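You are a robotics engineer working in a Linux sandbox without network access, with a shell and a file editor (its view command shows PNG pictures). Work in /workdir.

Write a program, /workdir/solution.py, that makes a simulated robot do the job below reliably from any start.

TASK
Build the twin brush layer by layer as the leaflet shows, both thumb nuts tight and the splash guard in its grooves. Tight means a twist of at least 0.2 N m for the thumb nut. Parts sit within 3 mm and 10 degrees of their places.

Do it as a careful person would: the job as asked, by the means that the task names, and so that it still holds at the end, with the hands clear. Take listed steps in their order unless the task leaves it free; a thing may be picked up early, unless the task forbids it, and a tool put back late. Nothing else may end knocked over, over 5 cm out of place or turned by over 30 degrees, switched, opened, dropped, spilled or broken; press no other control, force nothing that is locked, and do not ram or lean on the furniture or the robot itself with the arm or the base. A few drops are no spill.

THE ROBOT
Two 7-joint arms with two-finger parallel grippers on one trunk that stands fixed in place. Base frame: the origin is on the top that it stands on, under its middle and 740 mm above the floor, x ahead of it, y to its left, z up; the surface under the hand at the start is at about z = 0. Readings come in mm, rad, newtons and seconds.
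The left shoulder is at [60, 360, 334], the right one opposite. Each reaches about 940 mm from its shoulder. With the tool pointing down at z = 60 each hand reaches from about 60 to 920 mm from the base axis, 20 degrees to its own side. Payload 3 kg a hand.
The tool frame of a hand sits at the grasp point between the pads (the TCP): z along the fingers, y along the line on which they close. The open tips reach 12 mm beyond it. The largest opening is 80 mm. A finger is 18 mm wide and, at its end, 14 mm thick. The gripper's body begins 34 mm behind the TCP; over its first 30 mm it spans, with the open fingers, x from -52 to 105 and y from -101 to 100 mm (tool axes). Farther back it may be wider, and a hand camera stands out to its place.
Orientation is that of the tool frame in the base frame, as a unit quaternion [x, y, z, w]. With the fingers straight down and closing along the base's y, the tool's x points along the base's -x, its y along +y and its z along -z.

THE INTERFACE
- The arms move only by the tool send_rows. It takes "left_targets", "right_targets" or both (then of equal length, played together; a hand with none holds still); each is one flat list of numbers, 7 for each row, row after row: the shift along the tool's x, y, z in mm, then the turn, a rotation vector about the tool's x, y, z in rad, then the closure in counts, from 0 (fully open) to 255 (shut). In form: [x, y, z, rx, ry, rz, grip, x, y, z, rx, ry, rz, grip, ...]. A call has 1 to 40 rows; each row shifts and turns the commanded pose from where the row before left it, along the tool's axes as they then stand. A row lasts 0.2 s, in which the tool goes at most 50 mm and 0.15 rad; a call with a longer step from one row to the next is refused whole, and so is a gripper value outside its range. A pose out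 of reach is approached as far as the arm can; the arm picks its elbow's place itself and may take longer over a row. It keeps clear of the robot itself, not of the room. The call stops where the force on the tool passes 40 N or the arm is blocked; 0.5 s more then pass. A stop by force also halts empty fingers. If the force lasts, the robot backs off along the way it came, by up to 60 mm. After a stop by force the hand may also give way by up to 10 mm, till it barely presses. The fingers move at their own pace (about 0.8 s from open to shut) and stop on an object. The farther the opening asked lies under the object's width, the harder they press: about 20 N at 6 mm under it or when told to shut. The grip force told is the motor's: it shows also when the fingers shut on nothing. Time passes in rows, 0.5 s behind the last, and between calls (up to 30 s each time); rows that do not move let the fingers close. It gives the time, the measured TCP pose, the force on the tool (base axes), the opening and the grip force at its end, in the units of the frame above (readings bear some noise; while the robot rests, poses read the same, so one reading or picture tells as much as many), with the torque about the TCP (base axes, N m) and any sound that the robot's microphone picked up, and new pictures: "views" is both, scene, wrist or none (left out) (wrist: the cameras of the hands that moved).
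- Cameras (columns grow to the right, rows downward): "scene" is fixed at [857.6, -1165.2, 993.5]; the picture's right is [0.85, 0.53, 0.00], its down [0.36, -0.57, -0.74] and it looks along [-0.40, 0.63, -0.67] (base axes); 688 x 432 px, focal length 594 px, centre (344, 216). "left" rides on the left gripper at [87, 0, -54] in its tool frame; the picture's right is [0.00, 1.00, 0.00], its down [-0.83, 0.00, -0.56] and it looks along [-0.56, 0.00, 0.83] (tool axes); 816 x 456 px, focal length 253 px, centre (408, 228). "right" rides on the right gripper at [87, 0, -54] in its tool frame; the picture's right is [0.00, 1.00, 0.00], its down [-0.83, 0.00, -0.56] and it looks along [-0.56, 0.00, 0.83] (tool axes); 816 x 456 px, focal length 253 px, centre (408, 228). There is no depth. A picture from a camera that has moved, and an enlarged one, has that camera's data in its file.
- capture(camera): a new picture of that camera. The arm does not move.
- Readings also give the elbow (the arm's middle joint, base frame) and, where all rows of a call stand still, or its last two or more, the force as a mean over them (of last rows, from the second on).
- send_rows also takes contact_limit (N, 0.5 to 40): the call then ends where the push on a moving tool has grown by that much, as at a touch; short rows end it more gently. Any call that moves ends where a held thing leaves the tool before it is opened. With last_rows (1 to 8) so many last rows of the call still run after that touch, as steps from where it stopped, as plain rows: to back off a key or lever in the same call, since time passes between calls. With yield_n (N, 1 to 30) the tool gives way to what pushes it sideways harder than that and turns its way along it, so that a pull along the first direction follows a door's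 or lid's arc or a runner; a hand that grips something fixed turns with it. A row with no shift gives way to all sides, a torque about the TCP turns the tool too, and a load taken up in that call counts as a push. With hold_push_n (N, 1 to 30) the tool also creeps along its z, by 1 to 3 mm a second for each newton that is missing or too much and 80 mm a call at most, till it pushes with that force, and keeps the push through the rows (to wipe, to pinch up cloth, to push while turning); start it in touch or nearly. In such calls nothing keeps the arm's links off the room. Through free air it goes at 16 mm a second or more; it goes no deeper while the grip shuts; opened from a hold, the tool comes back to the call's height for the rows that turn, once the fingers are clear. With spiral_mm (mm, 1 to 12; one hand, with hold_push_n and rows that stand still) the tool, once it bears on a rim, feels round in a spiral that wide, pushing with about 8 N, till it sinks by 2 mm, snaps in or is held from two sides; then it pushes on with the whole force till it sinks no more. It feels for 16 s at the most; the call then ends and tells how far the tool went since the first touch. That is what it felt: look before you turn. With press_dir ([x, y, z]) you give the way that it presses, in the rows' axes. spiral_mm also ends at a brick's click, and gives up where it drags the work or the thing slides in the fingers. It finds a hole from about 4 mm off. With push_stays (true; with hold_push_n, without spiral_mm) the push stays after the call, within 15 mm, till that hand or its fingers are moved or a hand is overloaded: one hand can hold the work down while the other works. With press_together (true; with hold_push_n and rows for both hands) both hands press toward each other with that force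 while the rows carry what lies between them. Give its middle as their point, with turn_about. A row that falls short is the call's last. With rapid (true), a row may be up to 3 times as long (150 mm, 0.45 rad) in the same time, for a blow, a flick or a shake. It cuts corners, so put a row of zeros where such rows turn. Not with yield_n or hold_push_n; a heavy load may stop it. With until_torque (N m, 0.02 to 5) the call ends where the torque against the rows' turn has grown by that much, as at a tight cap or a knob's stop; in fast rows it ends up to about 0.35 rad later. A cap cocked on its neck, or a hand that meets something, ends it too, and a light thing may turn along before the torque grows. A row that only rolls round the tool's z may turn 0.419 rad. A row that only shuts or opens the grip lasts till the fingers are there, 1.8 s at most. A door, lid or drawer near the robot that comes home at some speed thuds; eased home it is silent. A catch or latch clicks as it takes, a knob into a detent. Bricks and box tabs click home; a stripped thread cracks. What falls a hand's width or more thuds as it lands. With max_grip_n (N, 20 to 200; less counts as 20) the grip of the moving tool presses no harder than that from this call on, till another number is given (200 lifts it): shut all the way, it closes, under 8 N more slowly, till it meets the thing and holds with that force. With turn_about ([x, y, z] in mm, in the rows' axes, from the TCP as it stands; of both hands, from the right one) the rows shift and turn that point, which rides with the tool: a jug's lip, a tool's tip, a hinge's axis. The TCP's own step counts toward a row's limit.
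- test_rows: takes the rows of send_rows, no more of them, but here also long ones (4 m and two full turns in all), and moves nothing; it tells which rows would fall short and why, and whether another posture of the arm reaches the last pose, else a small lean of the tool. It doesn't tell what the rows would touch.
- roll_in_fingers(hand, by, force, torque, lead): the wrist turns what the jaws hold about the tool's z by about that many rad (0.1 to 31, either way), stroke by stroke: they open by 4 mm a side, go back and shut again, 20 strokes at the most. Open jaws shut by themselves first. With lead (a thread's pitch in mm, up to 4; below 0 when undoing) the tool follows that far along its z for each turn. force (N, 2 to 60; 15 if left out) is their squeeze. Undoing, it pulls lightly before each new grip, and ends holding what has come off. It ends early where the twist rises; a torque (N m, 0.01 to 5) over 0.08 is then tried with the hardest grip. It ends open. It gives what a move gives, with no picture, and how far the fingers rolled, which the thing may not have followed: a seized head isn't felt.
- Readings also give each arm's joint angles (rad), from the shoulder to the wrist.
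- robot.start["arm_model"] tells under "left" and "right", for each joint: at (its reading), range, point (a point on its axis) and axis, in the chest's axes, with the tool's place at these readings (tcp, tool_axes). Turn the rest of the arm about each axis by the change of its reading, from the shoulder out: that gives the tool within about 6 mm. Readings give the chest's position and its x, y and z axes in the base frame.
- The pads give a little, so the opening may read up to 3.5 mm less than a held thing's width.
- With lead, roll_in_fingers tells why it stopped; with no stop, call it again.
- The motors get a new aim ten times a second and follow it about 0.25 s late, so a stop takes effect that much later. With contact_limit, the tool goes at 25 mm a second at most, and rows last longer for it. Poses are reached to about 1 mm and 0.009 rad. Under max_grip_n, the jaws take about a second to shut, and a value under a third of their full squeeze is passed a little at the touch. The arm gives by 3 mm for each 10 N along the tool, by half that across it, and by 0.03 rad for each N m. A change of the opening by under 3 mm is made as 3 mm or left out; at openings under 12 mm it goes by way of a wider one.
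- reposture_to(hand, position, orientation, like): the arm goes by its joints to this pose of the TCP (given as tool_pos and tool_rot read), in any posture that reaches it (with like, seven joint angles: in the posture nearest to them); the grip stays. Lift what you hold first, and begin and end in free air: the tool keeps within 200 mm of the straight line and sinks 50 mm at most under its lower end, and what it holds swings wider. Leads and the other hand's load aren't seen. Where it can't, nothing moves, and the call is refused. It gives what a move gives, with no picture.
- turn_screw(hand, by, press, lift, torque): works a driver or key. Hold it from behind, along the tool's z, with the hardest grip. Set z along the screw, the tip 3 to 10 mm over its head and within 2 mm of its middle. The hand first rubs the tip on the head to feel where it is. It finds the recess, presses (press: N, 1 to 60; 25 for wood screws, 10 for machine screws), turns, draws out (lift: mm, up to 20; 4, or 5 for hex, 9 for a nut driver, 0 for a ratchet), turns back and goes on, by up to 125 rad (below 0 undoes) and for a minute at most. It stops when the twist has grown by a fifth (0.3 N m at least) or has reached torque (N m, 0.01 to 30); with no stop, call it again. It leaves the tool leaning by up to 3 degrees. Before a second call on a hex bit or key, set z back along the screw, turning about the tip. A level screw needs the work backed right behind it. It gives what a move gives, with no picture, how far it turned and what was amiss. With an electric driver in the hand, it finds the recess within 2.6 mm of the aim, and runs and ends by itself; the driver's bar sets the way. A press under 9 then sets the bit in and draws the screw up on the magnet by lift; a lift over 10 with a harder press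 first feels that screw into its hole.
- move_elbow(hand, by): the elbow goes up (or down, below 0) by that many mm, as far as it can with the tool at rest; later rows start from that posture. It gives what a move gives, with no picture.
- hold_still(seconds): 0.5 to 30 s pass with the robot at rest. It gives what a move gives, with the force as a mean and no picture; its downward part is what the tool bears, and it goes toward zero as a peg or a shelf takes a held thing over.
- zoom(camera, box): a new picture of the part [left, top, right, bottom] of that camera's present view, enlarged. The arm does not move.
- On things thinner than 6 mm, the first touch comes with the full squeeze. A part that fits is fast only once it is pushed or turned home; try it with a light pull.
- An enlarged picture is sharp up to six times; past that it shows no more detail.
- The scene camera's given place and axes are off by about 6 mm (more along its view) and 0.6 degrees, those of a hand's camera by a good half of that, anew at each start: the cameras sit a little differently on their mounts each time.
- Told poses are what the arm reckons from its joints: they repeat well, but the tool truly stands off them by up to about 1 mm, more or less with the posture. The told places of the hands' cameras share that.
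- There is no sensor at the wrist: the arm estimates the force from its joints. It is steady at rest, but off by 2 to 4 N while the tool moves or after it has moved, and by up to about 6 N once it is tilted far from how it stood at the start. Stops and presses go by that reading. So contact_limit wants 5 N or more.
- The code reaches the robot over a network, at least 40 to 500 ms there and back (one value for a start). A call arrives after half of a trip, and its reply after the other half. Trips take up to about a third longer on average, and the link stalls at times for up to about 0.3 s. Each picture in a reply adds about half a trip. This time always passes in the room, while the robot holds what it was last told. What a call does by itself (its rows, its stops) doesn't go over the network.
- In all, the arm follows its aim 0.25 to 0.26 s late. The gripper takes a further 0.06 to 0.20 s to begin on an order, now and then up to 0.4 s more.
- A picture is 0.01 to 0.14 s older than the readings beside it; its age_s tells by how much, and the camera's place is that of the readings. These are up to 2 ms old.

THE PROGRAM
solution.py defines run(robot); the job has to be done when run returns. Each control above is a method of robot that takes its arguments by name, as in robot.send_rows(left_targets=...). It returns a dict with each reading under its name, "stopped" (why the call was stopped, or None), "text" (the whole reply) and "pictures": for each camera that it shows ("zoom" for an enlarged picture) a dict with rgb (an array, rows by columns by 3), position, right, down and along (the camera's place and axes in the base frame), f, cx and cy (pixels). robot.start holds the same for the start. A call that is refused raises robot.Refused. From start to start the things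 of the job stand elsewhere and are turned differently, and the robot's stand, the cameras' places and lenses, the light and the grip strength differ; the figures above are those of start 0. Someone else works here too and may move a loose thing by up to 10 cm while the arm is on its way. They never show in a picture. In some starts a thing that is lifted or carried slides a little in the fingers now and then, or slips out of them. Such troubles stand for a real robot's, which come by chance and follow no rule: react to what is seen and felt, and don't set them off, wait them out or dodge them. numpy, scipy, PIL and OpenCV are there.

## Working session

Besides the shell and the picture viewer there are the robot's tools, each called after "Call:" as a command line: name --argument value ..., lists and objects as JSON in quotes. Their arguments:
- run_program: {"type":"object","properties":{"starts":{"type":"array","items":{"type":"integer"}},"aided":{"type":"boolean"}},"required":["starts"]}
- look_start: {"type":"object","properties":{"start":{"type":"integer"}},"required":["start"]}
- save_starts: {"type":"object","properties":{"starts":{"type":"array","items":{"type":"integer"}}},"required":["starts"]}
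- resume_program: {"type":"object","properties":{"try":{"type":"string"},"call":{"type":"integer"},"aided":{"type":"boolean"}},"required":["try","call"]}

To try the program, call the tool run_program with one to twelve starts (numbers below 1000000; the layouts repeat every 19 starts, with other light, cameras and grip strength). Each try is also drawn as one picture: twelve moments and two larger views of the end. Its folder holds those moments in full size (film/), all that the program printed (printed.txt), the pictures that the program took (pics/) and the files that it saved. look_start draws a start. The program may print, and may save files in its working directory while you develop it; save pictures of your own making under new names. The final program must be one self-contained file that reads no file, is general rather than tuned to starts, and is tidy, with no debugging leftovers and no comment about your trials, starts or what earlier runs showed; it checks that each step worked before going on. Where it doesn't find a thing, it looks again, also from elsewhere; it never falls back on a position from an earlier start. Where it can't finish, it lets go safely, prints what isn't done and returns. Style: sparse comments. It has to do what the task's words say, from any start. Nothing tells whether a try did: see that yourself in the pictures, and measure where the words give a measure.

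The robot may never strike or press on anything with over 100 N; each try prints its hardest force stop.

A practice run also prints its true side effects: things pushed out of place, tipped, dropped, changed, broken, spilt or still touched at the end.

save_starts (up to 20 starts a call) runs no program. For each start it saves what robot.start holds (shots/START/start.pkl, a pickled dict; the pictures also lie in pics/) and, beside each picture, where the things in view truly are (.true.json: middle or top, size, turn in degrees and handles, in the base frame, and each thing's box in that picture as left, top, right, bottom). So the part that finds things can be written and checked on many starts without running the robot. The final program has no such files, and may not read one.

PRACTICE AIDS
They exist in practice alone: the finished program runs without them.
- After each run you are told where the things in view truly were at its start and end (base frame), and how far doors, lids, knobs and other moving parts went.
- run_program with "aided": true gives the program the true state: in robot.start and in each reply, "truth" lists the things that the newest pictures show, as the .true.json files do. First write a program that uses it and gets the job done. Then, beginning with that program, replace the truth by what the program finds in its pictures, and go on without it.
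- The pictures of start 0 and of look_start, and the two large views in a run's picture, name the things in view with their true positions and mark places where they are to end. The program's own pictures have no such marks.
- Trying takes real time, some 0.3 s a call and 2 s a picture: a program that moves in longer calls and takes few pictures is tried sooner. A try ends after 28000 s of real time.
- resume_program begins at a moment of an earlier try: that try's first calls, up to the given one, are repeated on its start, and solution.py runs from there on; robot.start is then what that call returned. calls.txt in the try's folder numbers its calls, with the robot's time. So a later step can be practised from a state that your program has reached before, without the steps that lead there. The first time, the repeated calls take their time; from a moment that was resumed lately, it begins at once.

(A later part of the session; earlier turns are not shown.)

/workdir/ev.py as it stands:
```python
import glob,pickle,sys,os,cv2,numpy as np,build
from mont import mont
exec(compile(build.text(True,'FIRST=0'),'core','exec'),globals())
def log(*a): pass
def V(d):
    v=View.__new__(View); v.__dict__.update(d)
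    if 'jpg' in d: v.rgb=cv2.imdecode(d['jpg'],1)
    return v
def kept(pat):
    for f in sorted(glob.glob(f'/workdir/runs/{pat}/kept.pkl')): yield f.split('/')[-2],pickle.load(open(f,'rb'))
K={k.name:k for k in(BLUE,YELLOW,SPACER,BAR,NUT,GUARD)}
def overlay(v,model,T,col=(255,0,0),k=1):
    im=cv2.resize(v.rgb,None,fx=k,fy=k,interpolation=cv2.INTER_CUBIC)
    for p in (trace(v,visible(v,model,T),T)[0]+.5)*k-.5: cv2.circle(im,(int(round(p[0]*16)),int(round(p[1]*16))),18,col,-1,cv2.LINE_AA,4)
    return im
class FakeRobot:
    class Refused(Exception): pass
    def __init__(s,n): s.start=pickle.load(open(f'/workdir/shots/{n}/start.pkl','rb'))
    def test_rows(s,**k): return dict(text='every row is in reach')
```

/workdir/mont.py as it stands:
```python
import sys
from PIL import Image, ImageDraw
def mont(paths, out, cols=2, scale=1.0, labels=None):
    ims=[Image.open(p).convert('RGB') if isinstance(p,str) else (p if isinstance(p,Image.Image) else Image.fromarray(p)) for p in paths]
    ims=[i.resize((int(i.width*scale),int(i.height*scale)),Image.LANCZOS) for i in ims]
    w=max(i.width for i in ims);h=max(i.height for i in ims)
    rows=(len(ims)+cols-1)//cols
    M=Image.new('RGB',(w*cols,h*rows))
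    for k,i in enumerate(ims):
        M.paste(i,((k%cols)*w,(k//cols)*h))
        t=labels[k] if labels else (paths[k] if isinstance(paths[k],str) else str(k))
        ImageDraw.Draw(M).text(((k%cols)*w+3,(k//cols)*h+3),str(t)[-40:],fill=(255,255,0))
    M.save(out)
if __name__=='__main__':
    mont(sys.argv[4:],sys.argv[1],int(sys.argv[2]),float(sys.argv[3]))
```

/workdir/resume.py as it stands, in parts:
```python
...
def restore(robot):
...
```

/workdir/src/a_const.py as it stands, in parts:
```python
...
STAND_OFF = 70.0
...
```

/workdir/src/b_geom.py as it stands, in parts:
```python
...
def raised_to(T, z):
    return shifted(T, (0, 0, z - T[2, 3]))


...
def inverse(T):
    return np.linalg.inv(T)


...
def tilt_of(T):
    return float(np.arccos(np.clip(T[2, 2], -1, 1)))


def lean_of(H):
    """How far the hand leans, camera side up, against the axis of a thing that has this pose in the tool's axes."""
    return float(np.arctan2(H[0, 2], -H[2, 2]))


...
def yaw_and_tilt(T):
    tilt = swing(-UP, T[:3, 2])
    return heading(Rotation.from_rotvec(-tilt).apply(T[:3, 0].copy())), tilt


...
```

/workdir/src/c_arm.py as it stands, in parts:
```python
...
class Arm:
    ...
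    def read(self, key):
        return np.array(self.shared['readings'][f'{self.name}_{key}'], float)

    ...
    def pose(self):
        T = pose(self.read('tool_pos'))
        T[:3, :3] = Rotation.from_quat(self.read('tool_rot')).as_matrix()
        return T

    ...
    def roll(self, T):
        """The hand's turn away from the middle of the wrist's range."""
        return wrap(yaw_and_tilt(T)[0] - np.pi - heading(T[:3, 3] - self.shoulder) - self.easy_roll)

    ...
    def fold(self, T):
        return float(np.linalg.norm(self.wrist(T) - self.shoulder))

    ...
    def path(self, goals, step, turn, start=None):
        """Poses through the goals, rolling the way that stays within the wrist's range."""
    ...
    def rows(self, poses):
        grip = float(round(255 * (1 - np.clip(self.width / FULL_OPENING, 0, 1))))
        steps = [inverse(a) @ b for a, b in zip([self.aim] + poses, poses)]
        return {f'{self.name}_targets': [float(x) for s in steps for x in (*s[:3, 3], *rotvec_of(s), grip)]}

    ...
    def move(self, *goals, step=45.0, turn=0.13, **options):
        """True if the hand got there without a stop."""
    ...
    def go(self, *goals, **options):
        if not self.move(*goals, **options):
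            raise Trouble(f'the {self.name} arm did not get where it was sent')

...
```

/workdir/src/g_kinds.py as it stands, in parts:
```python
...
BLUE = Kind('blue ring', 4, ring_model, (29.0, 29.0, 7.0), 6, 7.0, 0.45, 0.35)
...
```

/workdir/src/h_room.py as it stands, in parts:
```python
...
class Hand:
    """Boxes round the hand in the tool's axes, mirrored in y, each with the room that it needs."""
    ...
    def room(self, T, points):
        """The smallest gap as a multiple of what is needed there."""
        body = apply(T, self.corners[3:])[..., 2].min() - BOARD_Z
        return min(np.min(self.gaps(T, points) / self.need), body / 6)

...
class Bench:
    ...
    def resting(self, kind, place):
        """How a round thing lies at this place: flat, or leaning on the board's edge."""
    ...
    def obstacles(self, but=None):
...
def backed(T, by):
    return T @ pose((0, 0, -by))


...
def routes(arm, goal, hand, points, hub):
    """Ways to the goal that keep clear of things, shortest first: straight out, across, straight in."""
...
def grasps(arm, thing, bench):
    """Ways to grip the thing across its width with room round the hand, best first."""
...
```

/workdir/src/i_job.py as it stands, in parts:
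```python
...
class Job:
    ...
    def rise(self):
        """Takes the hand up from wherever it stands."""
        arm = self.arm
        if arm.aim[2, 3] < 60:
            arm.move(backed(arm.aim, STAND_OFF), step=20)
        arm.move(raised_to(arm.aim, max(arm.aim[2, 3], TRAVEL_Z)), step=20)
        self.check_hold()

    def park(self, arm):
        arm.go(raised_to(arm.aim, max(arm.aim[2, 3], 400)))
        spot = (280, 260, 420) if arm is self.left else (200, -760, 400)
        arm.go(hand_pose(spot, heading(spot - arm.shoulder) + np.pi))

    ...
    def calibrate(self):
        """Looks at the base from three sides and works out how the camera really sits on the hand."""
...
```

```bash
cd /workdir && cat > x/r2.py <<'E'
def run(robot):
    J=restore(robot); arm=J.right
    J.rise(); arm.go(raised_to(arm.aim,400))
    print(arm.read('joint angles'))
    T=raised_to(J.hub,400)
    r=J.robot.reposture_to(hand='right',position=T[:3,3].tolist(),orientation=Rotation.from_matrix(T[:3,:3]).as_quat().tolist(),like=[0.3,-0.3,0,2.3,0,1.1,-0.8])
    print(r['text'][330:1200])
E
python3 resume.py 023_start25 13 x/r2.py
```

```text
resume at call 423 STEP spacer [ 26.   0. 116.]
```

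Call:
resume_program --try "023_start25" --call 444 --aided true

```text
start 25: the program crashed; ended at 586 s after 2 calls; force stops 0; side effects: none; picture: runs/027_start25/film.png
truly, at the start (base frame, mm): blue brush ring middle [301.0, -369.0, 10.0], turned -74.0 degrees; spacer middle [617.0, -404.0, 16.0], turned 179.0 degrees; yellow brush ring middle [427.0, -390.0, 16.0], turned -50.0 degrees; spacer middle [546.0, -170.0, 16.0], turned 39.0 degrees; blue brush ring middle [339.0, -134.0, 16.0], turned -23.0 degrees; spacer middle [624.0, -240.0, 16.0], turned -134.0 degrees; yellow brush ring middle [544.0, -339.0, 16.0], turned -12.0 degrees; spacer middle [303.0, -40.0, 16.0], turned 19.0 degrees; blue brush ring middle [205.0, -134.0, 16.0], turned -1.0 degrees; spacer middle [653.0, -355.0, 16.0], turned -46.0 degrees; yellow brush ring middle [512.0, -564.0, 13.0], turned 99.0 degrees; spacer middle [92.0, -148.0, 12.0], turned 129.0 degrees; blue brush ring middle [144.0, 36.0, 16.0], turned 8.0 degrees; spacer middle [632.0, -583.0, 16.0], turned -20.0 degrees; bridge bar middle [357.0, -322.0, 21.0], turned -45.0 degrees; splash guard middle [283.0, 35.0, 59.0], turned -45.0 degrees
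truly, at the end (base frame, mm): blue brush ring middle [409.0, -232.0, 60.0], turned -45.0 degrees; yellow brush ring middle [446.0, -269.0, 46.0], turned 15.0 degrees; blue brush ring middle [409.0, -232.0, 32.0], turned -45.0 degrees; spacer middle [409.0, -233.0, 74.0], turned -104.0 degrees; yellow brush ring middle [446.0, -269.0, 74.0], turned 15.0 degrees; spacer middle [507.0, -493.0, 16.0], turned -56.0 degrees; blue brush ring middle [409.0, -232.0, 116.0], turned 15.0 degrees; yellow brush ring middle [446.0, -269.0, 102.0], turned -165.0 degrees; spacer middle [409.0, -232.0, 102.0], turned 75.0 degrees; blue brush ring middle [409.0, -232.0, 88.0], turned -46.0 degrees; spacer middle [409.0, -232.0, 46.0], turned 15.0 degrees; bridge bar middle [734.0, -435.0, 14.0], turned -60.0 degrees; splash guard middle [283.0, 35.0, 59.0], turned -45.0 degrees; thumb nut middle [249.0, 0.0, 18.0], turned 106.0 degrees; thumb nut middle [695.0, -537.0, 18.0], turned 168.0 degrees; twin brush base middle [433.0, -245.0, 77.0], turned -45.0 degrees
Traceback (most recent call last):
  File "solution.py", line 1523, in run
    J.rise(); arm.go(raised_to(arm.aim,400))
              ~~~~~~^^^^^^^^^^^^^^^^^^^^^^^^
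  File "solution.py", line 301, in go
    raise Trouble(f'the {self.name} arm did not get where it was sent')
<run_path>.Trouble: the right arm did not get where it was sent
```

```bash
cd /workdir && cat > x/r2.py <<'E'
def run(robot):
    J=restore(robot); arm=J.right
    J.rise(); arm.move(raised_to(arm.aim,400))
    print(arm.read('joint angles'),arm.pose[:3,3])
    T=raised_to(J.hub,400)
    r=J.robot.reposture_to(hand='right',position=T[:3,3].tolist(),orientation=Rotation.from_matrix(T[:3,:3]).as_quat().tolist(),like=[-0.169, -0.824, -0.035, 2.707, -0.023, 1.26,-0.8])
    print(r['text'][330:1200])
E
python3 resume.py 023_start25 13 x/r2.py
```

```text
resume at call 423 STEP spacer [ 26.   0. 116.]
```

Call:
resume_program --try "023_start25" --call 444 --aided true

```text
start 25: the program ran to its end; ended at 592 s after 3 calls; force stops 0; side effects: none; picture: runs/028_start25/film.png
truly, at the start (base frame, mm): blue brush ring middle [301.0, -369.0, 10.0], turned -74.0 degrees; spacer middle [617.0, -404.0, 16.0], turned 179.0 degrees; yellow brush ring middle [427.0, -390.0, 16.0], turned -50.0 degrees; spacer middle [546.0, -170.0, 16.0], turned 39.0 degrees; blue brush ring middle [339.0, -134.0, 16.0], turned -23.0 degrees; spacer middle [624.0, -240.0, 16.0], turned -134.0 degrees; yellow brush ring middle [544.0, -339.0, 16.0], turned -12.0 degrees; spacer middle [303.0, -40.0, 16.0], turned 19.0 degrees; blue brush ring middle [205.0, -134.0, 16.0], turned -1.0 degrees; spacer middle [653.0, -355.0, 16.0], turned -46.0 degrees; yellow brush ring middle [512.0, -564.0, 13.0], turned 99.0 degrees; spacer middle [92.0, -148.0, 12.0], turned 129.0 degrees; blue brush ring middle [144.0, 36.0, 16.0], turned 8.0 degrees; spacer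 middle [632.0, -583.0, 16.0], turned -20.0 degrees; bridge bar middle [357.0, -322.0, 21.0], turned -45.0 degrees; splash guard middle [283.0, 35.0, 59.0], turned -45.0 degrees
truly, at the end (base frame, mm): blue brush ring middle [409.0, -232.0, 60.0], turned -45.0 degrees; yellow brush ring middle [446.0, -269.0, 46.0], turned 15.0 degrees; blue brush ring middle [409.0, -232.0, 32.0], turned -45.0 degrees; spacer middle [409.0, -233.0, 74.0], turned -104.0 degrees; yellow brush ring middle [446.0, -269.0, 74.0], turned 15.0 degrees; spacer middle [507.0, -493.0, 16.0], turned -56.0 degrees; blue brush ring middle [409.0, -232.0, 116.0], turned 15.0 degrees; yellow brush ring middle [446.0, -269.0, 102.0], turned -165.0 degrees; spacer middle [409.0, -232.0, 102.0], turned 75.0 degrees; blue brush ring middle [409.0, -232.0, 88.0], turned -46.0 degrees; spacer middle [409.0, -232.0, 46.0], turned 15.0 degrees; bridge bar middle [734.0, -435.0, 14.0], turned -60.0 degrees; splash guard middle [283.0, 35.0, 59.0], turned -45.0 degrees; thumb nut middle [249.0, 0.0, 18.0], turned 106.0 degrees; thumb nut middle [695.0, -537.0, 18.0], turned 168.0 degrees; twin brush base middle [433.0, -245.0, 77.0], turned -45.0 degrees
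[ 2.534 -0.084 -2.698  2.176  2.855 -0.572 -2.573] [ 487.5 -481.6  245.1]
28.0, -250.5, 400.1]
right_tool_rot: [-0.511, 0.859, -0.001, 0.0]
right_ft_force: [-0.1, 0.5, -1.0]
right_torque: [0.14, 0.02, 0.05]
right_opening: 67.7
right_finger_force: 0.1
right_joint angles: [0.033, -0.565, 0.216, 2.431, 0.119, 1.265, -0.892]
right_elbow: [-42.1, -346.3, 643.9]
chest position: [-0.1, 0.0, 333.9]
chest axes: [[1.0, 0.0, 0.0], [0.0, 1.0, 0.0], [0.0, 0.0, 1.0]]
```

```bash
cd /workdir && cat > x/r3.py <<'E'
def run(robot):
    J=restore(robot); arm=J.right
    thing=[t for t in J.bench.loose if t.kind is BLUE][0]
    thing.pose=J.bench.resting(BLUE,np.array([100.5,-232,10]))
    print(thing.place,np.degrees(tilt_of(thing.pose)),thing.pose[:3,2])
    for arm in (J.right,):
      for g in grasps(arm,thing,J.bench):
        arm.width=g.hand.opening
        hand=Hand(arm.width)
        ways=list(itertools.islice(routes(arm,backed(g.pose,STAND_OFF),hand,J.bench.obstacles(),J.hub),3))
        texts=[J.robot.test_rows(**arm.rows(arm.path([*w,g.pose],400,0.7)))['text'][28:220] for w in ways]
        print('yaw %.0f roll %.0f tilt %.0f rel %.0f fold %.0f room %.1f'%(np.degrees(yaw_and_tilt(g.pose)[0]),np.degrees(arm.roll(g.pose)),180-np.degrees(tilt_of(g.pose)),np.degrees(lean_of(inverse(g.pose)@thing.pose)),arm.fold(g.pose),g.hand.room(g.pose,J.bench.obstacles(thing))),len(ways),texts[:1])
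    print(len(grasps(J.left,thing,J.bench)))
E
python3 resume.py 023_start1 12 x/r3.py
```

```text
resume at call 341 STEP blue ring [-26.   0. 116.]
```

Call:
resume_program --try "023_start1" --call 341 --aided true

```text
start 1: the program ran to its end; ended at 393 s after 12 calls; force stops 0; side effects: none; picture: runs/029_start1/film.png
truly, at the start (base frame, mm): blue brush ring middle [283.0, -425.0, 10.0], turned 37.0 degrees; spacer middle [691.0, -337.0, 14.0], turned -66.0 degrees; yellow brush ring middle [393.0, -464.0, 16.0], turned -134.0 degrees; spacer middle [265.0, -177.0, 16.0], turned 88.0 degrees; blue brush ring middle [449.0, -168.0, 16.0], turned 43.0 degrees; spacer middle [477.0, -368.0, 16.0], turned 39.0 degrees; yellow brush ring middle [592.0, -384.0, 16.0], turned -12.0 degrees; spacer middle [203.0, -43.0, 16.0], turned 28.0 degrees; blue brush ring middle [100.0, -232.0, 11.0], turned 105.0 degrees; spacer middle [497.0, -244.0, 16.0], turned -119.0 degrees; yellow brush ring middle [489.0, -489.0, 16.0], turned 46.0 degrees; blue brush ring middle [281.0, 46.0, 16.0], turned -145.0 degrees; spacer middle [607.0, -645.0, 16.0], turned -168.0 degrees; bridge bar middle [322.0, -357.0, 21.0], turned -45.0 degrees; splash guard middle [247.0, 0.0, 59.0], turned -45.0 degrees; thumb nut middle [135.0, 40.0, 18.0], turned 163.0 degrees
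truly, at the end (base frame, mm): blue brush ring middle [374.0, -268.0, 32.0], turned 75.0 degrees; spacer middle [691.0, -337.0, 14.0], turned -66.0 degrees; yellow brush ring middle [411.0, -305.0, 46.0], turned -109.0 degrees; blue brush ring middle [374.0, -268.0, 60.0], turned 75.0 degrees; spacer middle [411.0, -305.0, 60.0], turned 75.0 degrees; yellow brush ring middle [410.0, -305.0, 74.0], turned -45.0 degrees; spacer middle [375.0, -268.0, 102.0], turned -45.0 degrees; blue brush ring middle [100.0, -232.0, 11.0], turned 105.0 degrees; spacer middle [374.0, -268.0, 46.0], turned -105.0 degrees; yellow brush ring middle [411.0, -305.0, 102.0], turned 76.0 degrees; blue brush ring middle [374.0, -268.0, 88.0], turned 135.0 degrees; spacer middle [411.0, -305.0, 32.0], turned -106.0 degrees; bridge bar middle [352.0, -106.0, 14.0], turned -15.0 degrees; splash guard middle [248.0, 0.0, 59.0], turned -45.0 degrees; thumb nut middle [656.0, -450.0, 18.0], turned 34.0 degrees; twin brush base middle [398.0, -281.0, 77.0], turned -45.0 degrees
[ 100.5        -232.           10.11107609] 10.313240312354807 [-0.12751427 -0.12566503  0.98384369]
yaw -125 roll -62 tilt 35 rel 45 fold 201 room 2.9 3 [' row 5 (row 5: joint 4 at its end (1 is at the shoulder); short by 47.0 mm and 0.0 rad; no clear posture reaches the last pose from here; it does with the tool turned by [-0.209, 0.14, -0.017]']
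yaw -135 roll -73 tilt 35 rel 45 fold 195 room 3.1 3 [" row 4 (row 4: the arm would meet the robot's body; short by 45.0 mm and 0.0 rad; no clear posture reaches the last pose from here; it does with the tool turned by [-0.471, 0.052, 0.209] rad a"]
yaw -114 roll -52 tilt 36 rel 45 fold 204 room 3.1 3 [" row 5 (row 5: the arm would meet the robot's body; short by 41.0 mm and 0.0 rad; no clear posture reaches the last pose from here; it does with the tool turned by [-0.244, 0.105, -0.017] rad "]
yaw -104 roll -41 tilt 37 rel 45 fold 206 room 2.8 3 [" row 5 (row 5: the arm would meet the robot's body; short by 37.0 mm and 0.0 rad; no clear posture reaches the last pose from here; it does with the tool turned by [-0.262, 0.052, -0.035] rad "]
157
```

```bash
cd /workdir && cat > x/r3.py <<'E'
def run(robot):
    J=restore(robot); arm=J.right
    thing=[t for t in J.bench.loose if t.kind is BLUE][0]
    thing.pose=J.bench.resting(BLUE,np.array([100.5,-232,10]))
    J.park(J.right); print(J.right.read('joint angles'))
    J.arm=arm=J.left
    J.calibrate(); print(arm.read('joint angles'),arm.pose[:3,3],np.degrees(arm.roll(arm.aim)))
    for g in grasps(arm,thing,J.bench)[::5]:
        arm.width=g.hand.opening
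        hand=Hand(arm.width)
        ways=list(itertools.islice(routes(arm,backed(g.pose,STAND_OFF),hand,J.bench.obstacles(),J.hub),3))
        texts=[J.robot.test_rows(**arm.rows(arm.path([*w,g.pose],400,0.7)))['text'][28:130] for w in ways[:1]]
        print('yaw %.0f roll %.0f tilt %.0f rel %.0f fold %.0f room %.1f'%(np.degrees(yaw_and_tilt(g.pose)[0]),np.degrees(arm.roll(g.pose)),180-np.degrees(tilt_of(g.pose)),np.degrees(lean_of(inverse(g.pose)@thing.pose)),arm.fold(g.pose),g.hand.room(g.pose,J.bench.obstacles(thing))),len(ways),texts[:1])
    try: J.park(arm)
    except Trouble: print(arm.shared['readings']['text'])
E
python3 resume.py 023_start1 12 x/r3.py
```

```text
resume at call 341 STEP blue ring [-26.   0. 116.]
```

Call:
resume_program --try "023_start1" --call 341 --aided true

```text
start 1: the program ran to its end; ended at 417 s after 45 calls; force stops 1, the hardest at 40 N; side effects: none; picture: runs/030_start1/film.png
truly, at the start (base frame, mm): blue brush ring middle [283.0, -425.0, 10.0], turned 37.0 degrees; spacer middle [691.0, -337.0, 14.0], turned -66.0 degrees; yellow brush ring middle [393.0, -464.0, 16.0], turned -134.0 degrees; spacer middle [265.0, -177.0, 16.0], turned 88.0 degrees; blue brush ring middle [449.0, -168.0, 16.0], turned 43.0 degrees; spacer middle [477.0, -368.0, 16.0], turned 39.0 degrees; yellow brush ring middle [592.0, -384.0, 16.0], turned -12.0 degrees; spacer middle [203.0, -43.0, 16.0], turned 28.0 degrees; blue brush ring middle [100.0, -232.0, 11.0], turned 105.0 degrees; spacer middle [497.0, -244.0, 16.0], turned -119.0 degrees; yellow brush ring middle [489.0, -489.0, 16.0], turned 46.0 degrees; blue brush ring middle [281.0, 46.0, 16.0], turned -145.0 degrees; spacer middle [607.0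, -645.0, 16.0], turned -168.0 degrees; bridge bar middle [322.0, -357.0, 21.0], turned -45.0 degrees; splash guard middle [247.0, 0.0, 59.0], turned -45.0 degrees; thumb nut middle [135.0, 40.0, 18.0], turned 163.0 degrees
truly, at the end (base frame, mm): blue brush ring middle [374.0, -268.0, 32.0], turned 75.0 degrees; spacer middle [691.0, -337.0, 14.0], turned -66.0 degrees; yellow brush ring middle [411.0, -305.0, 46.0], turned -109.0 degrees; spacer middle [374.0, -268.0, 74.0], turned 75.0 degrees; blue brush ring middle [374.0, -268.0, 60.0], turned 75.0 degrees; yellow brush ring middle [410.0, -305.0, 74.0], turned -45.0 degrees; spacer middle [375.0, -268.0, 102.0], turned -45.0 degrees; blue brush ring middle [100.0, -232.0, 11.0], turned 105.0 degrees; spacer middle [374.0, -268.0, 46.0], turned -105.0 degrees; yellow brush ring middle [411.0, -305.0, 102.0], turned 76.0 degrees; spacer middle [411.0, -305.0, 88.0], turned 134.0 degrees; blue brush ring middle [374.0, -268.0, 88.0], turned 135.0 degrees; bridge bar middle [352.0, -106.0, 14.0], turned -15.0 degrees; splash guard middle [248.0, 0.0, 59.0], turned -45.0 degrees; thumb nut middle [135.0, 40.0, 18.0], turned 163.0 degrees; thumb nut middle [656.0, -450.0, 18.0], turned 34.0 degrees
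tilt 21 rel 25 fold 470 room 4.0 2 ["row 6, 7, 8 (row 6: the arm would meet the robot's body; short by 37.0 mm and 0.506 rad; no clear post"]
yaw -89 roll -138 tilt 17 rel -8 fold 570 room 4.5 3 ['row 4, 5, 6, 7, 8 (row 4: the arm would meet the other arm; short by 30.0 mm and 0.436 rad; no clear p']
yaw 179 roll 130 tilt 24 rel -16 fold 544 room 1.9 3 ['row 1, 2 (row 1: the arm would meet the other arm; short by 211.0 mm and 0.262 rad; no clear posture r']
yaw -103 roll -151 tilt 17 rel 25 fold 471 room 4.9 3 ["row 7, 8, 9 (row 7: the arm would meet the robot's body; short by 29.0 mm and 0.436 rad; no clear post"]
yaw -156 roll 155 tilt 26 rel 35 fold 512 room 4.6 3 ["row 2 (row 2: the arm would meet the robot's body; short by 52.0 mm and 0.0 rad; no clear posture reac"]
yaw -14 roll -63 tilt 42 rel 35 fold 532 room 1.8 3 ['row 3, 4, 5, 6, 7 (row 3: the arm would meet the other arm; short by 61.0 mm and 0.576 rad; no clear p']
yaw 116 roll 67 tilt 40 rel 35 fold 666 room 1.9 3 ['row 1, 2, 3 (row 1: the arm would meet the other arm; short by 32.0 mm and 0.14 rad; no clear posture ']
yaw -156 roll 155 tilt 36 rel 45 fold 510 room 3.2 3 ["row 3 (row 3: the arm would meet the robot's body; short by 44.0 mm and 0.0 rad; no clear posture reac"]
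yaw 81 roll 32 tilt 44 rel 35 fold 673 room 1.5 3 ['row 1, 2, 3, 4 (row 1: the arm would meet the other arm; short by 11.0 mm and 0.07 rad; no clear postu']
time: 416.7
left_tool_pos: [338.2, -32.3, 408.0]
left_tool_rot: [0.092, 0.996, 0.001, 0.002]
left_ft_force: [-1.8, -0.7, -0.1]
left_torque: [-0.07, -0.38, 0.15]
left_opening: 70.0
left_finger_force: 0.0
left_joint angles: [1.901, -0.386, -0.831, 2.138, -0.298, 1.283, 1.012]
left_elbow: [138.9, 404.1, 648.1]
right_tool_pos: [201.9, -761.0, 400.2]
right_tool_rot: [0.576, 0.817, -0.001, 0.003]
right_ft_force: [0.9, 0.9, 2.0]
right_torque: [-0.05, 0.19, -0.01]
right_opening: 67.5
right_finger_force: 0.1
right_joint angles: [-0.902, -0.44, -0.286, 2.327, -0.127, 1.234, 0.106]
right_elbow: [3.1, -325.0, 653.8]
left joints allow a turn about the tool's z of: [5.236, -1.222]
the left forearm leant on something, up to 87 N
chest position: [-0.1, 0.0, 334.1]
chest axes: [[1.0, 0.0, 0.0001], [0.0, 1.0, 0.0002], [-0.0001, -0.0002, 1.0]]
hardest press of base, trunk or arm so far: 69 N
stops so far: 1, the hardest at 40 N
stopped in row 8 (left hand): the force on the tool passed its limit at 40 N (the readings are from after the stop); the commanded pose is now the measured one
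```

```bash
cd /workdir && ls runs/030_start1/film runs/030_start1/pics; head -30 runs/030_start1/printed.txt | cut -c1-200; python3 mont.py v/a.png 2 1.2 runs/030_start1/film/11* start0/pics/000_scene.png
```

```text
runs/030_start1/film:
00_392s.png
01_392s.png
02_392s.png
03_412s.png
04_412s.png
05_412s.png
06_412s.png
07_412s.png
08_412s.png
09_417s.png
10_417s.png
11_417s.png

runs/030_start1/pics:
383_zoom.json
383_zoom.png
388_zoom.json
388_zoom.png
391_zoom.json
391_zoom.png
394_zoom.json
394_zoom.png
[-0.902 -0.44  -0.286  2.327 -0.126  1.236  0.106]
[ 1.607  0.801 -0.721  1.379  0.543  1.157  0.862] [ 392.4 -285.6  215.8] 109.98186949854468
yaw 45 roll -4 tilt 10 rel -0 fold 542 room 5.0 3 ['row 2, 3, 4, 5 (row 2: the arm would meet the other arm; short by 4.0 mm and 0.035 rad; no clear postu']
yaw 79 roll 30 tilt 10 rel -0 fold 541 room 5.0 3 ['row 2, 3, 4 (row 2: the arm would meet the other arm; short by 59.0 mm and 0.332 rad; no clear posture']
yaw 90 roll 41 tilt 10 rel -0 fold 541 room 5.0 3 ['row 2, 3, 4 (row 2: the arm would meet the other arm; short by 59.0 mm and 0.279 rad; no clear posture']
yaw 79 roll 30 tilt 18 rel 8 fold 570 room 4.7 3 ['row 2, 3, 4 (row 2: the arm would meet the other arm; short by 65.0 mm and 0.367 rad; no clear posture']
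yaw 11 roll -38 tilt 10 rel -0 fold 541 room 5.0 3 ['row 3, 4, 5, 6 (row 3: the arm would meet the other arm; short by 37.0 mm and 0.332 rad; no clear post']
yaw 170 roll 121 tilt 13 rel 16 fold 555 room 4.7 3 ['row 1, 2 (row 1: the arm would meet the other arm; short by 119.0 mm and 0.122 rad; no clear posture r']
yaw -179 roll 132 tilt 11 rel 16 fold 545 room 5.0 3 ['row 1, 2 (row 1: the arm would meet the other arm; short by 112.0 mm and 0.07 rad; no clear posture re']
yaw 91 roll 42 tilt 24 rel 16 fold 601 room 3.9 3 ['row 2, 3, 4 (row 2: the arm would meet the other arm; short by 82.0 mm and 0.419 rad; no clear posture']
yaw 45 roll -4 tilt 35 rel 25 fold 610 room 2.9 3 ['row 2, 3, 4, 5 (row 2: the arm would meet the other arm; short by 53.0 mm and 0.367 rad; no clear post']
yaw -12 roll -61 tilt 16 rel 8 fold 536 room 4.5 3 ['row 3, 4, 5, 6 (row 3: the arm would meet the other arm; short by 53.0 mm and 0.524 rad; no clear post']
yaw -79 roll -128 tilt 10 rel 0 fold 541 room 4.9 3 ['row 4, 5, 6, 7, 8 (row 4: the arm would meet the other arm; short by 27.0 mm and 0.384 rad; no clear p']
yaw 56 roll 7 tilt 3 rel -8 fold 519 room 5.0 3 ['row 3, 4, 5 (row 3: the arm would meet the other arm; short by 68.0 mm and 0.454 rad; no clear posture']
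yaw 112 roll 63 tilt 10 rel -8 fold 516 room 4.8 3 ['row 1, 2, 3 (row 1: the arm would meet the other arm; short by 6.0 mm and 0.017 rad; no clear posture ']
yaw 160 roll 111 tilt 23 rel 25 fold 582 room 3.8 3 ['row 1, 2 (row 1: the arm would meet the other arm; short by 87.0 mm and 0.175 rad; no clear posture re']
yaw 78 roll 29 tilt 9 rel -16 fold 492 room 5.0 3 ['row 2, 3, 4 (row 2: the arm would meet the other arm; short by 27.0 mm and 0.157 rad; no clear posture']
yaw 22 roll -27 tilt 35 rel 25 fold 581 room 3.3 3 ['row 2, 3, 4, 5, 6 (row 2: the arm would meet the other arm; short by 18.0 mm and 0.14 rad; no clear po']
yaw 67 roll 18 tilt 8 rel -16 fold 495 room 5.0 3 ['row 2, 3, 4 (row 2: the arm would meet the other arm; short by 18.0 mm and 0.105 rad; no clear posture']
yaw -69 roll -118 tilt 15 rel 16 fold 494 room 4.5 3 ['row 4, 5, 6, 7, 8 (row 4: the arm would meet the other arm; short by 28.0 mm and 0.349 rad; no clear p']
yaw -2 roll -50 tilt 33 rel 25 fold 548 room 3.0 3 ['row 2, 3, 4, 5, 6 (row 2: the arm would meet the other arm; short by 14.0 mm and 0.122 rad; no clear p']
yaw -169 roll 142 tilt 18 rel -8 fold 547 room 4.1 3 ['row 1, 2 (row 1: the arm would meet the other arm; short by 193.0 mm and 0.192 rad; no clear posture r']
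yaw -10 roll -59 tilt 13 rel -16 fold 555 room 4.7 3 ['row 4, 5, 6 (row 4: the arm would meet the other arm; short by 52.0 mm and 0.559 rad; no clear posture']
yaw -25 roll -73 tilt 30 rel 25 fold 515 room 3.0 3 ['row 3, 4, 5, 6, 7 (row 3: the arm would meet the other arm; short by 43.0 mm and 0.436 rad; no clear p']
yaw 12 roll -36 tilt 16 rel -24 fold 532 room 4.8 3 ['row 5, 6 (row 5: the arm would meet the other arm; short by 56.0 mm and 0.559 rad; no clear posture re']
yaw -81 roll -129 tilt 21 rel 25 fold 470 room 4.0 2 ["row 6, 7, 8 (row 6: the arm would meet the robot's body; short by 37.0 mm and 0.506 rad; no clear post"]
yaw -89 roll -138 tilt 17 rel -8 fold 570 room 4.5 3 ['row 4, 5, 6, 7, 8 (row 4: the arm would meet the other arm; short by 30.0 mm and 0.436 rad; no clear p']
yaw 179 roll 130 tilt 24 rel -16 fold 544 room 1.9 3 ['row 1, 2 (row 1: the arm would meet the other arm; short by 211.0 mm and 0.262 rad; no clear posture r']
yaw -103 roll -151 tilt 17 rel 25 fold 471 room 4.9 3 ["row 7, 8, 9 (row 7: the arm would meet the robot's body; short by 29.0 mm and 0.436 rad; no clear post"]
yaw -156 roll 155 tilt 26 rel 35 fold 512 room 4.6 3 ["row 2 (row 2: the arm would meet the robot's body; short by 52.0 mm and 0.0 rad; no clear posture reac"]
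```

View /workdir/v/a.png

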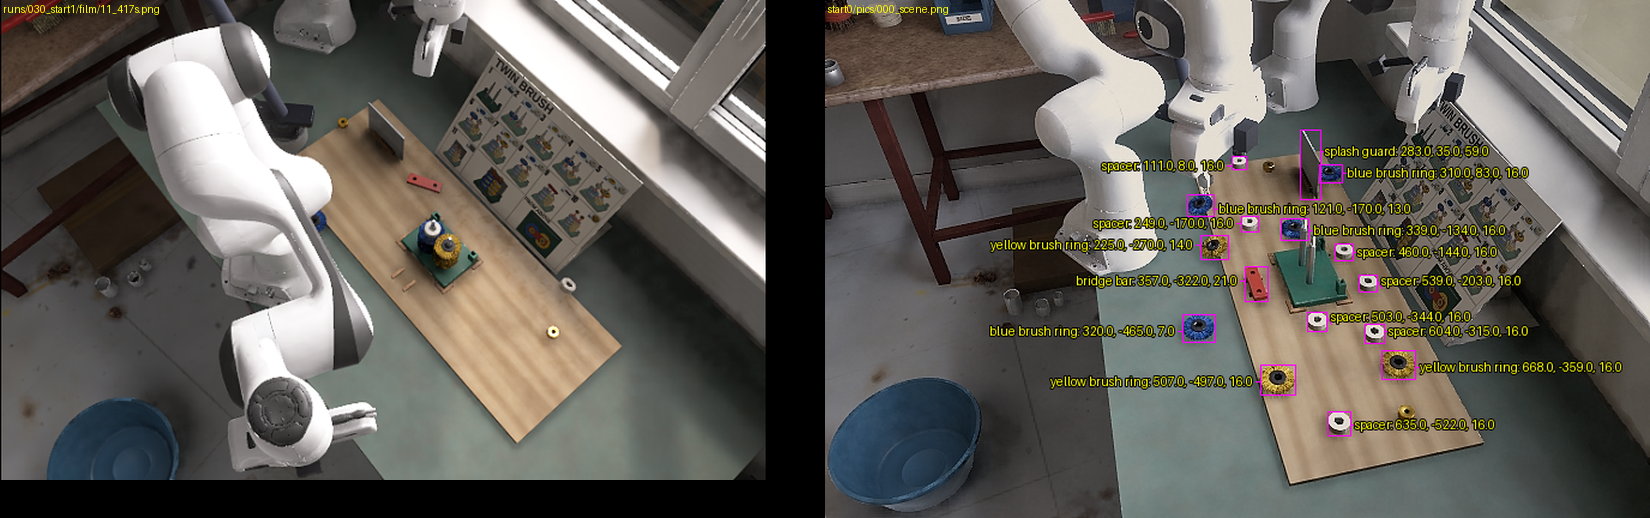

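```bash
cd /workdir && cat plan_all.py; grep -A3 "examine spacer" runs/023_start21/log.txt | grep -B1 -A1 "grasp \[[0-9][0-9]\.[0-9] " | cut -c1-200; grep -h "^grasp" runs/023_start*/log.txt | awk '{for(i=1;i<=NF;i++) if($i=="fold" && $(i+1)<235) print}' | cut -c1-130 | sort | uniq | head -40
```

```text
from ev import *
import json,time
def layout(n):
    J=Job(FakeRobot(n)); T={}
    for f in glob.glob(f'shots/{n}/pics/*.true.json'):
        j=json.load(open(f))
        for t in (j if isinstance(j,list) else j['things']): T[tuple(t['centre'])]=t
    B=J.bench.base=level(np.array((427.8,-251,0))-35*(n==1)*np.array([1,1,0]),-np.pi/4)
    for t in T.values():
        k=K.get(t['name'].replace(' brush',''))
        if not k: continue
        c=np.array(t['centre']); l=apply(inverse(B),c); P=level(c,np.radians(t['yaw']))
        if t['tilt']>3:
            out=min([(420-l[0],(1,0,0)),(l[0]+420,(-1,0,0)),(170-l[1],(0,1,0)),(l[1]+150,(0,-1,0))],key=lambda x:abs(x[0]))[1]
            P=pose(c,np.cross(UP,B[:3,:3]@out)*np.radians(t['tilt']))@level((0,0,0),np.radians(t['yaw']))
        J.bench.loose.append(Thing(k,P))
    if not any(t.kind is GUARD for t in J.bench.loose): J.bench.loose.append(Thing(GUARD,B@level((-305,100,59))))
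    return J
if __name__=='__main__':
  for n in range(19):
    J=layout(n); o=[]
    J.bench.fitted=list(PARTS[:12]); loose=J.bench.loose
    for t in list(loose):
        J.bench.loose=[t]+[x for x in loose if x.kind is GUARD and x is not t]
        J.arm.aim=J.hub; g=grasps(J.arm,t,J.bench); pl=J.plan_grasp(t)
        J.left.aim=J.left.pose; gl=grasps(J.left,t,J.bench)
        if t.kind is BAR: continue
        if not pl or not pl[0].final or len(g)<25 and t.kind.round:
            lean=lambda G:round(np.degrees(lean_of(inverse(G.pose)@t.pose)))
            o.append('%s(%d,%d,t%d) R%d:%s L%d:%s'%(t.kind.name[:3],*t.place[:2],np.degrees(tilt_of(t.pose)),len(g),pl and lean(pl[0]),len(gl),gl and lean(gl[0])))
    print(n,len(loose),'; '.join(o),flush=True)
examine spacer 0.75 [40.2 -207.7 7.5] 0.00
grasp [40.2 -207.7 17.5] roll -86.09 tilt 35.00 rel 35.00 fold 206.63 room 2.63
gripped 33.80 [36.5]
grasp [102.7 -164.9 22.0] roll -67.07 tilt 24.40 rel 35.00 fold 220.35 room 5.00
grasp [118.9 -207.3 18.6] roll -35.11 tilt 35.00 rel 35.00 fold 229.99 room 2.81
grasp [119.3 -172.7 23.7] roll -52.70 tilt 28.79 rel 45.00 fold 234.94 room 3.67
grasp [143.3 -194.5 23.8] roll -43.65 tilt 28.80 rel 45.00 fold 222.64 room 3.68
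grasp [148.9 -172.5 26.5] roll -53.38 tilt 25.00 rel 25.00 fold 230.08 room 5.00
grasp [210.5 -262.3 24.4] roll -52.72 tilt 29.30 rel 45.00 fold 217.15 room 3.77
grasp [211.2 -286.6 20.5] roll -25.93 tilt 35.83 rel 45.00 fold 233.64 room 2.95
grasp [213.5 -264.5 23.8] roll -51.42 tilt 27.81 rel 45.00 fold 212.76 room 3.70
grasp [221.5 -353.8 18.1] roll -47.20 tilt 35.00 rel 35.00 fold 229.33 room 2.73
grasp [222.3 -272.7 24.8] roll -47.76 tilt 27.32 rel 45.00 fold 214.91 room 3.88
grasp [241.3 -363.8 17.9] roll -43.83 tilt 25.00 rel 25.00 fold 209.90 room 4.70
grasp [244.4 -379.0 18.1] roll -39.13 tilt 25.00 rel 25.00 fold 213.37 room 4.73
grasp [244.7 -296.7 23.4] roll -38.53 tilt 27.78 rel 45.00 fold 229.93 room 3.65
grasp [268.8 -342.2 20.2] roll -26.54 tilt 16.36 rel 25.00 fold 204.19 room 5.00
grasp [281.9 -426.0 22.0] roll -26.84 tilt 19.02 rel 25.00 fold 232.82 room 4.37
grasp [308.3 -371.0 32.2] roll -87.72 tilt 16.49 rel 16.00 fold 224.84 room 2.73
grasp [342.6 -336.0 31.8] roll -95.13 tilt 2.50 rel -0.00 fold 223.25 room 2.29
grasp [342.7 -335.2 31.2] roll -95.27 tilt 2.89 rel -0.00 fold 224.17 room 2.18
grasp [342.8 -334.6 31.7] roll -94.83 tilt 1.40 rel -0.00 fold 221.68 room 2.69
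grasp [343.0 -335.9 30.6] roll -94.77 tilt 1.77 rel 0.00 fold 221.95 room 2.66
grasp [343.2 -335.5 30.9] roll -94.82 tilt 2.63 rel 0.00 fold 224.12 room 2.39
grasp [343.5 -334.3 32.2] roll -95.17 tilt 2.84 rel 0.00 fold 225.02 room 2.00
grasp [343.7 -334.8 31.1] roll -95.46 tilt 2.53 rel -0.00 fold 224.16 room 2.08
grasp [40.2 -207.7 17.5] roll -86.09 tilt 35.00 rel 35.00 fold 206.63 room 2.63
grasp [44.7 -159.8 17.6] roll -116.86 tilt 35.00 rel 35.00 fold 213.56 room 2.65
grasp [76.0 -128.8 22.3] roll -104.30 tilt 34.08 rel 55.00 fold 229.59 room 1.96
grasp [89.4 -202.7 17.7] roll -45.67 tilt 35.00 rel 35.00 fold 227.91 room 2.67
grasp [89.9 -150.6 22.1] roll -81.85 tilt 26.09 rel 45.00 fold 227.75 room 4.51
```

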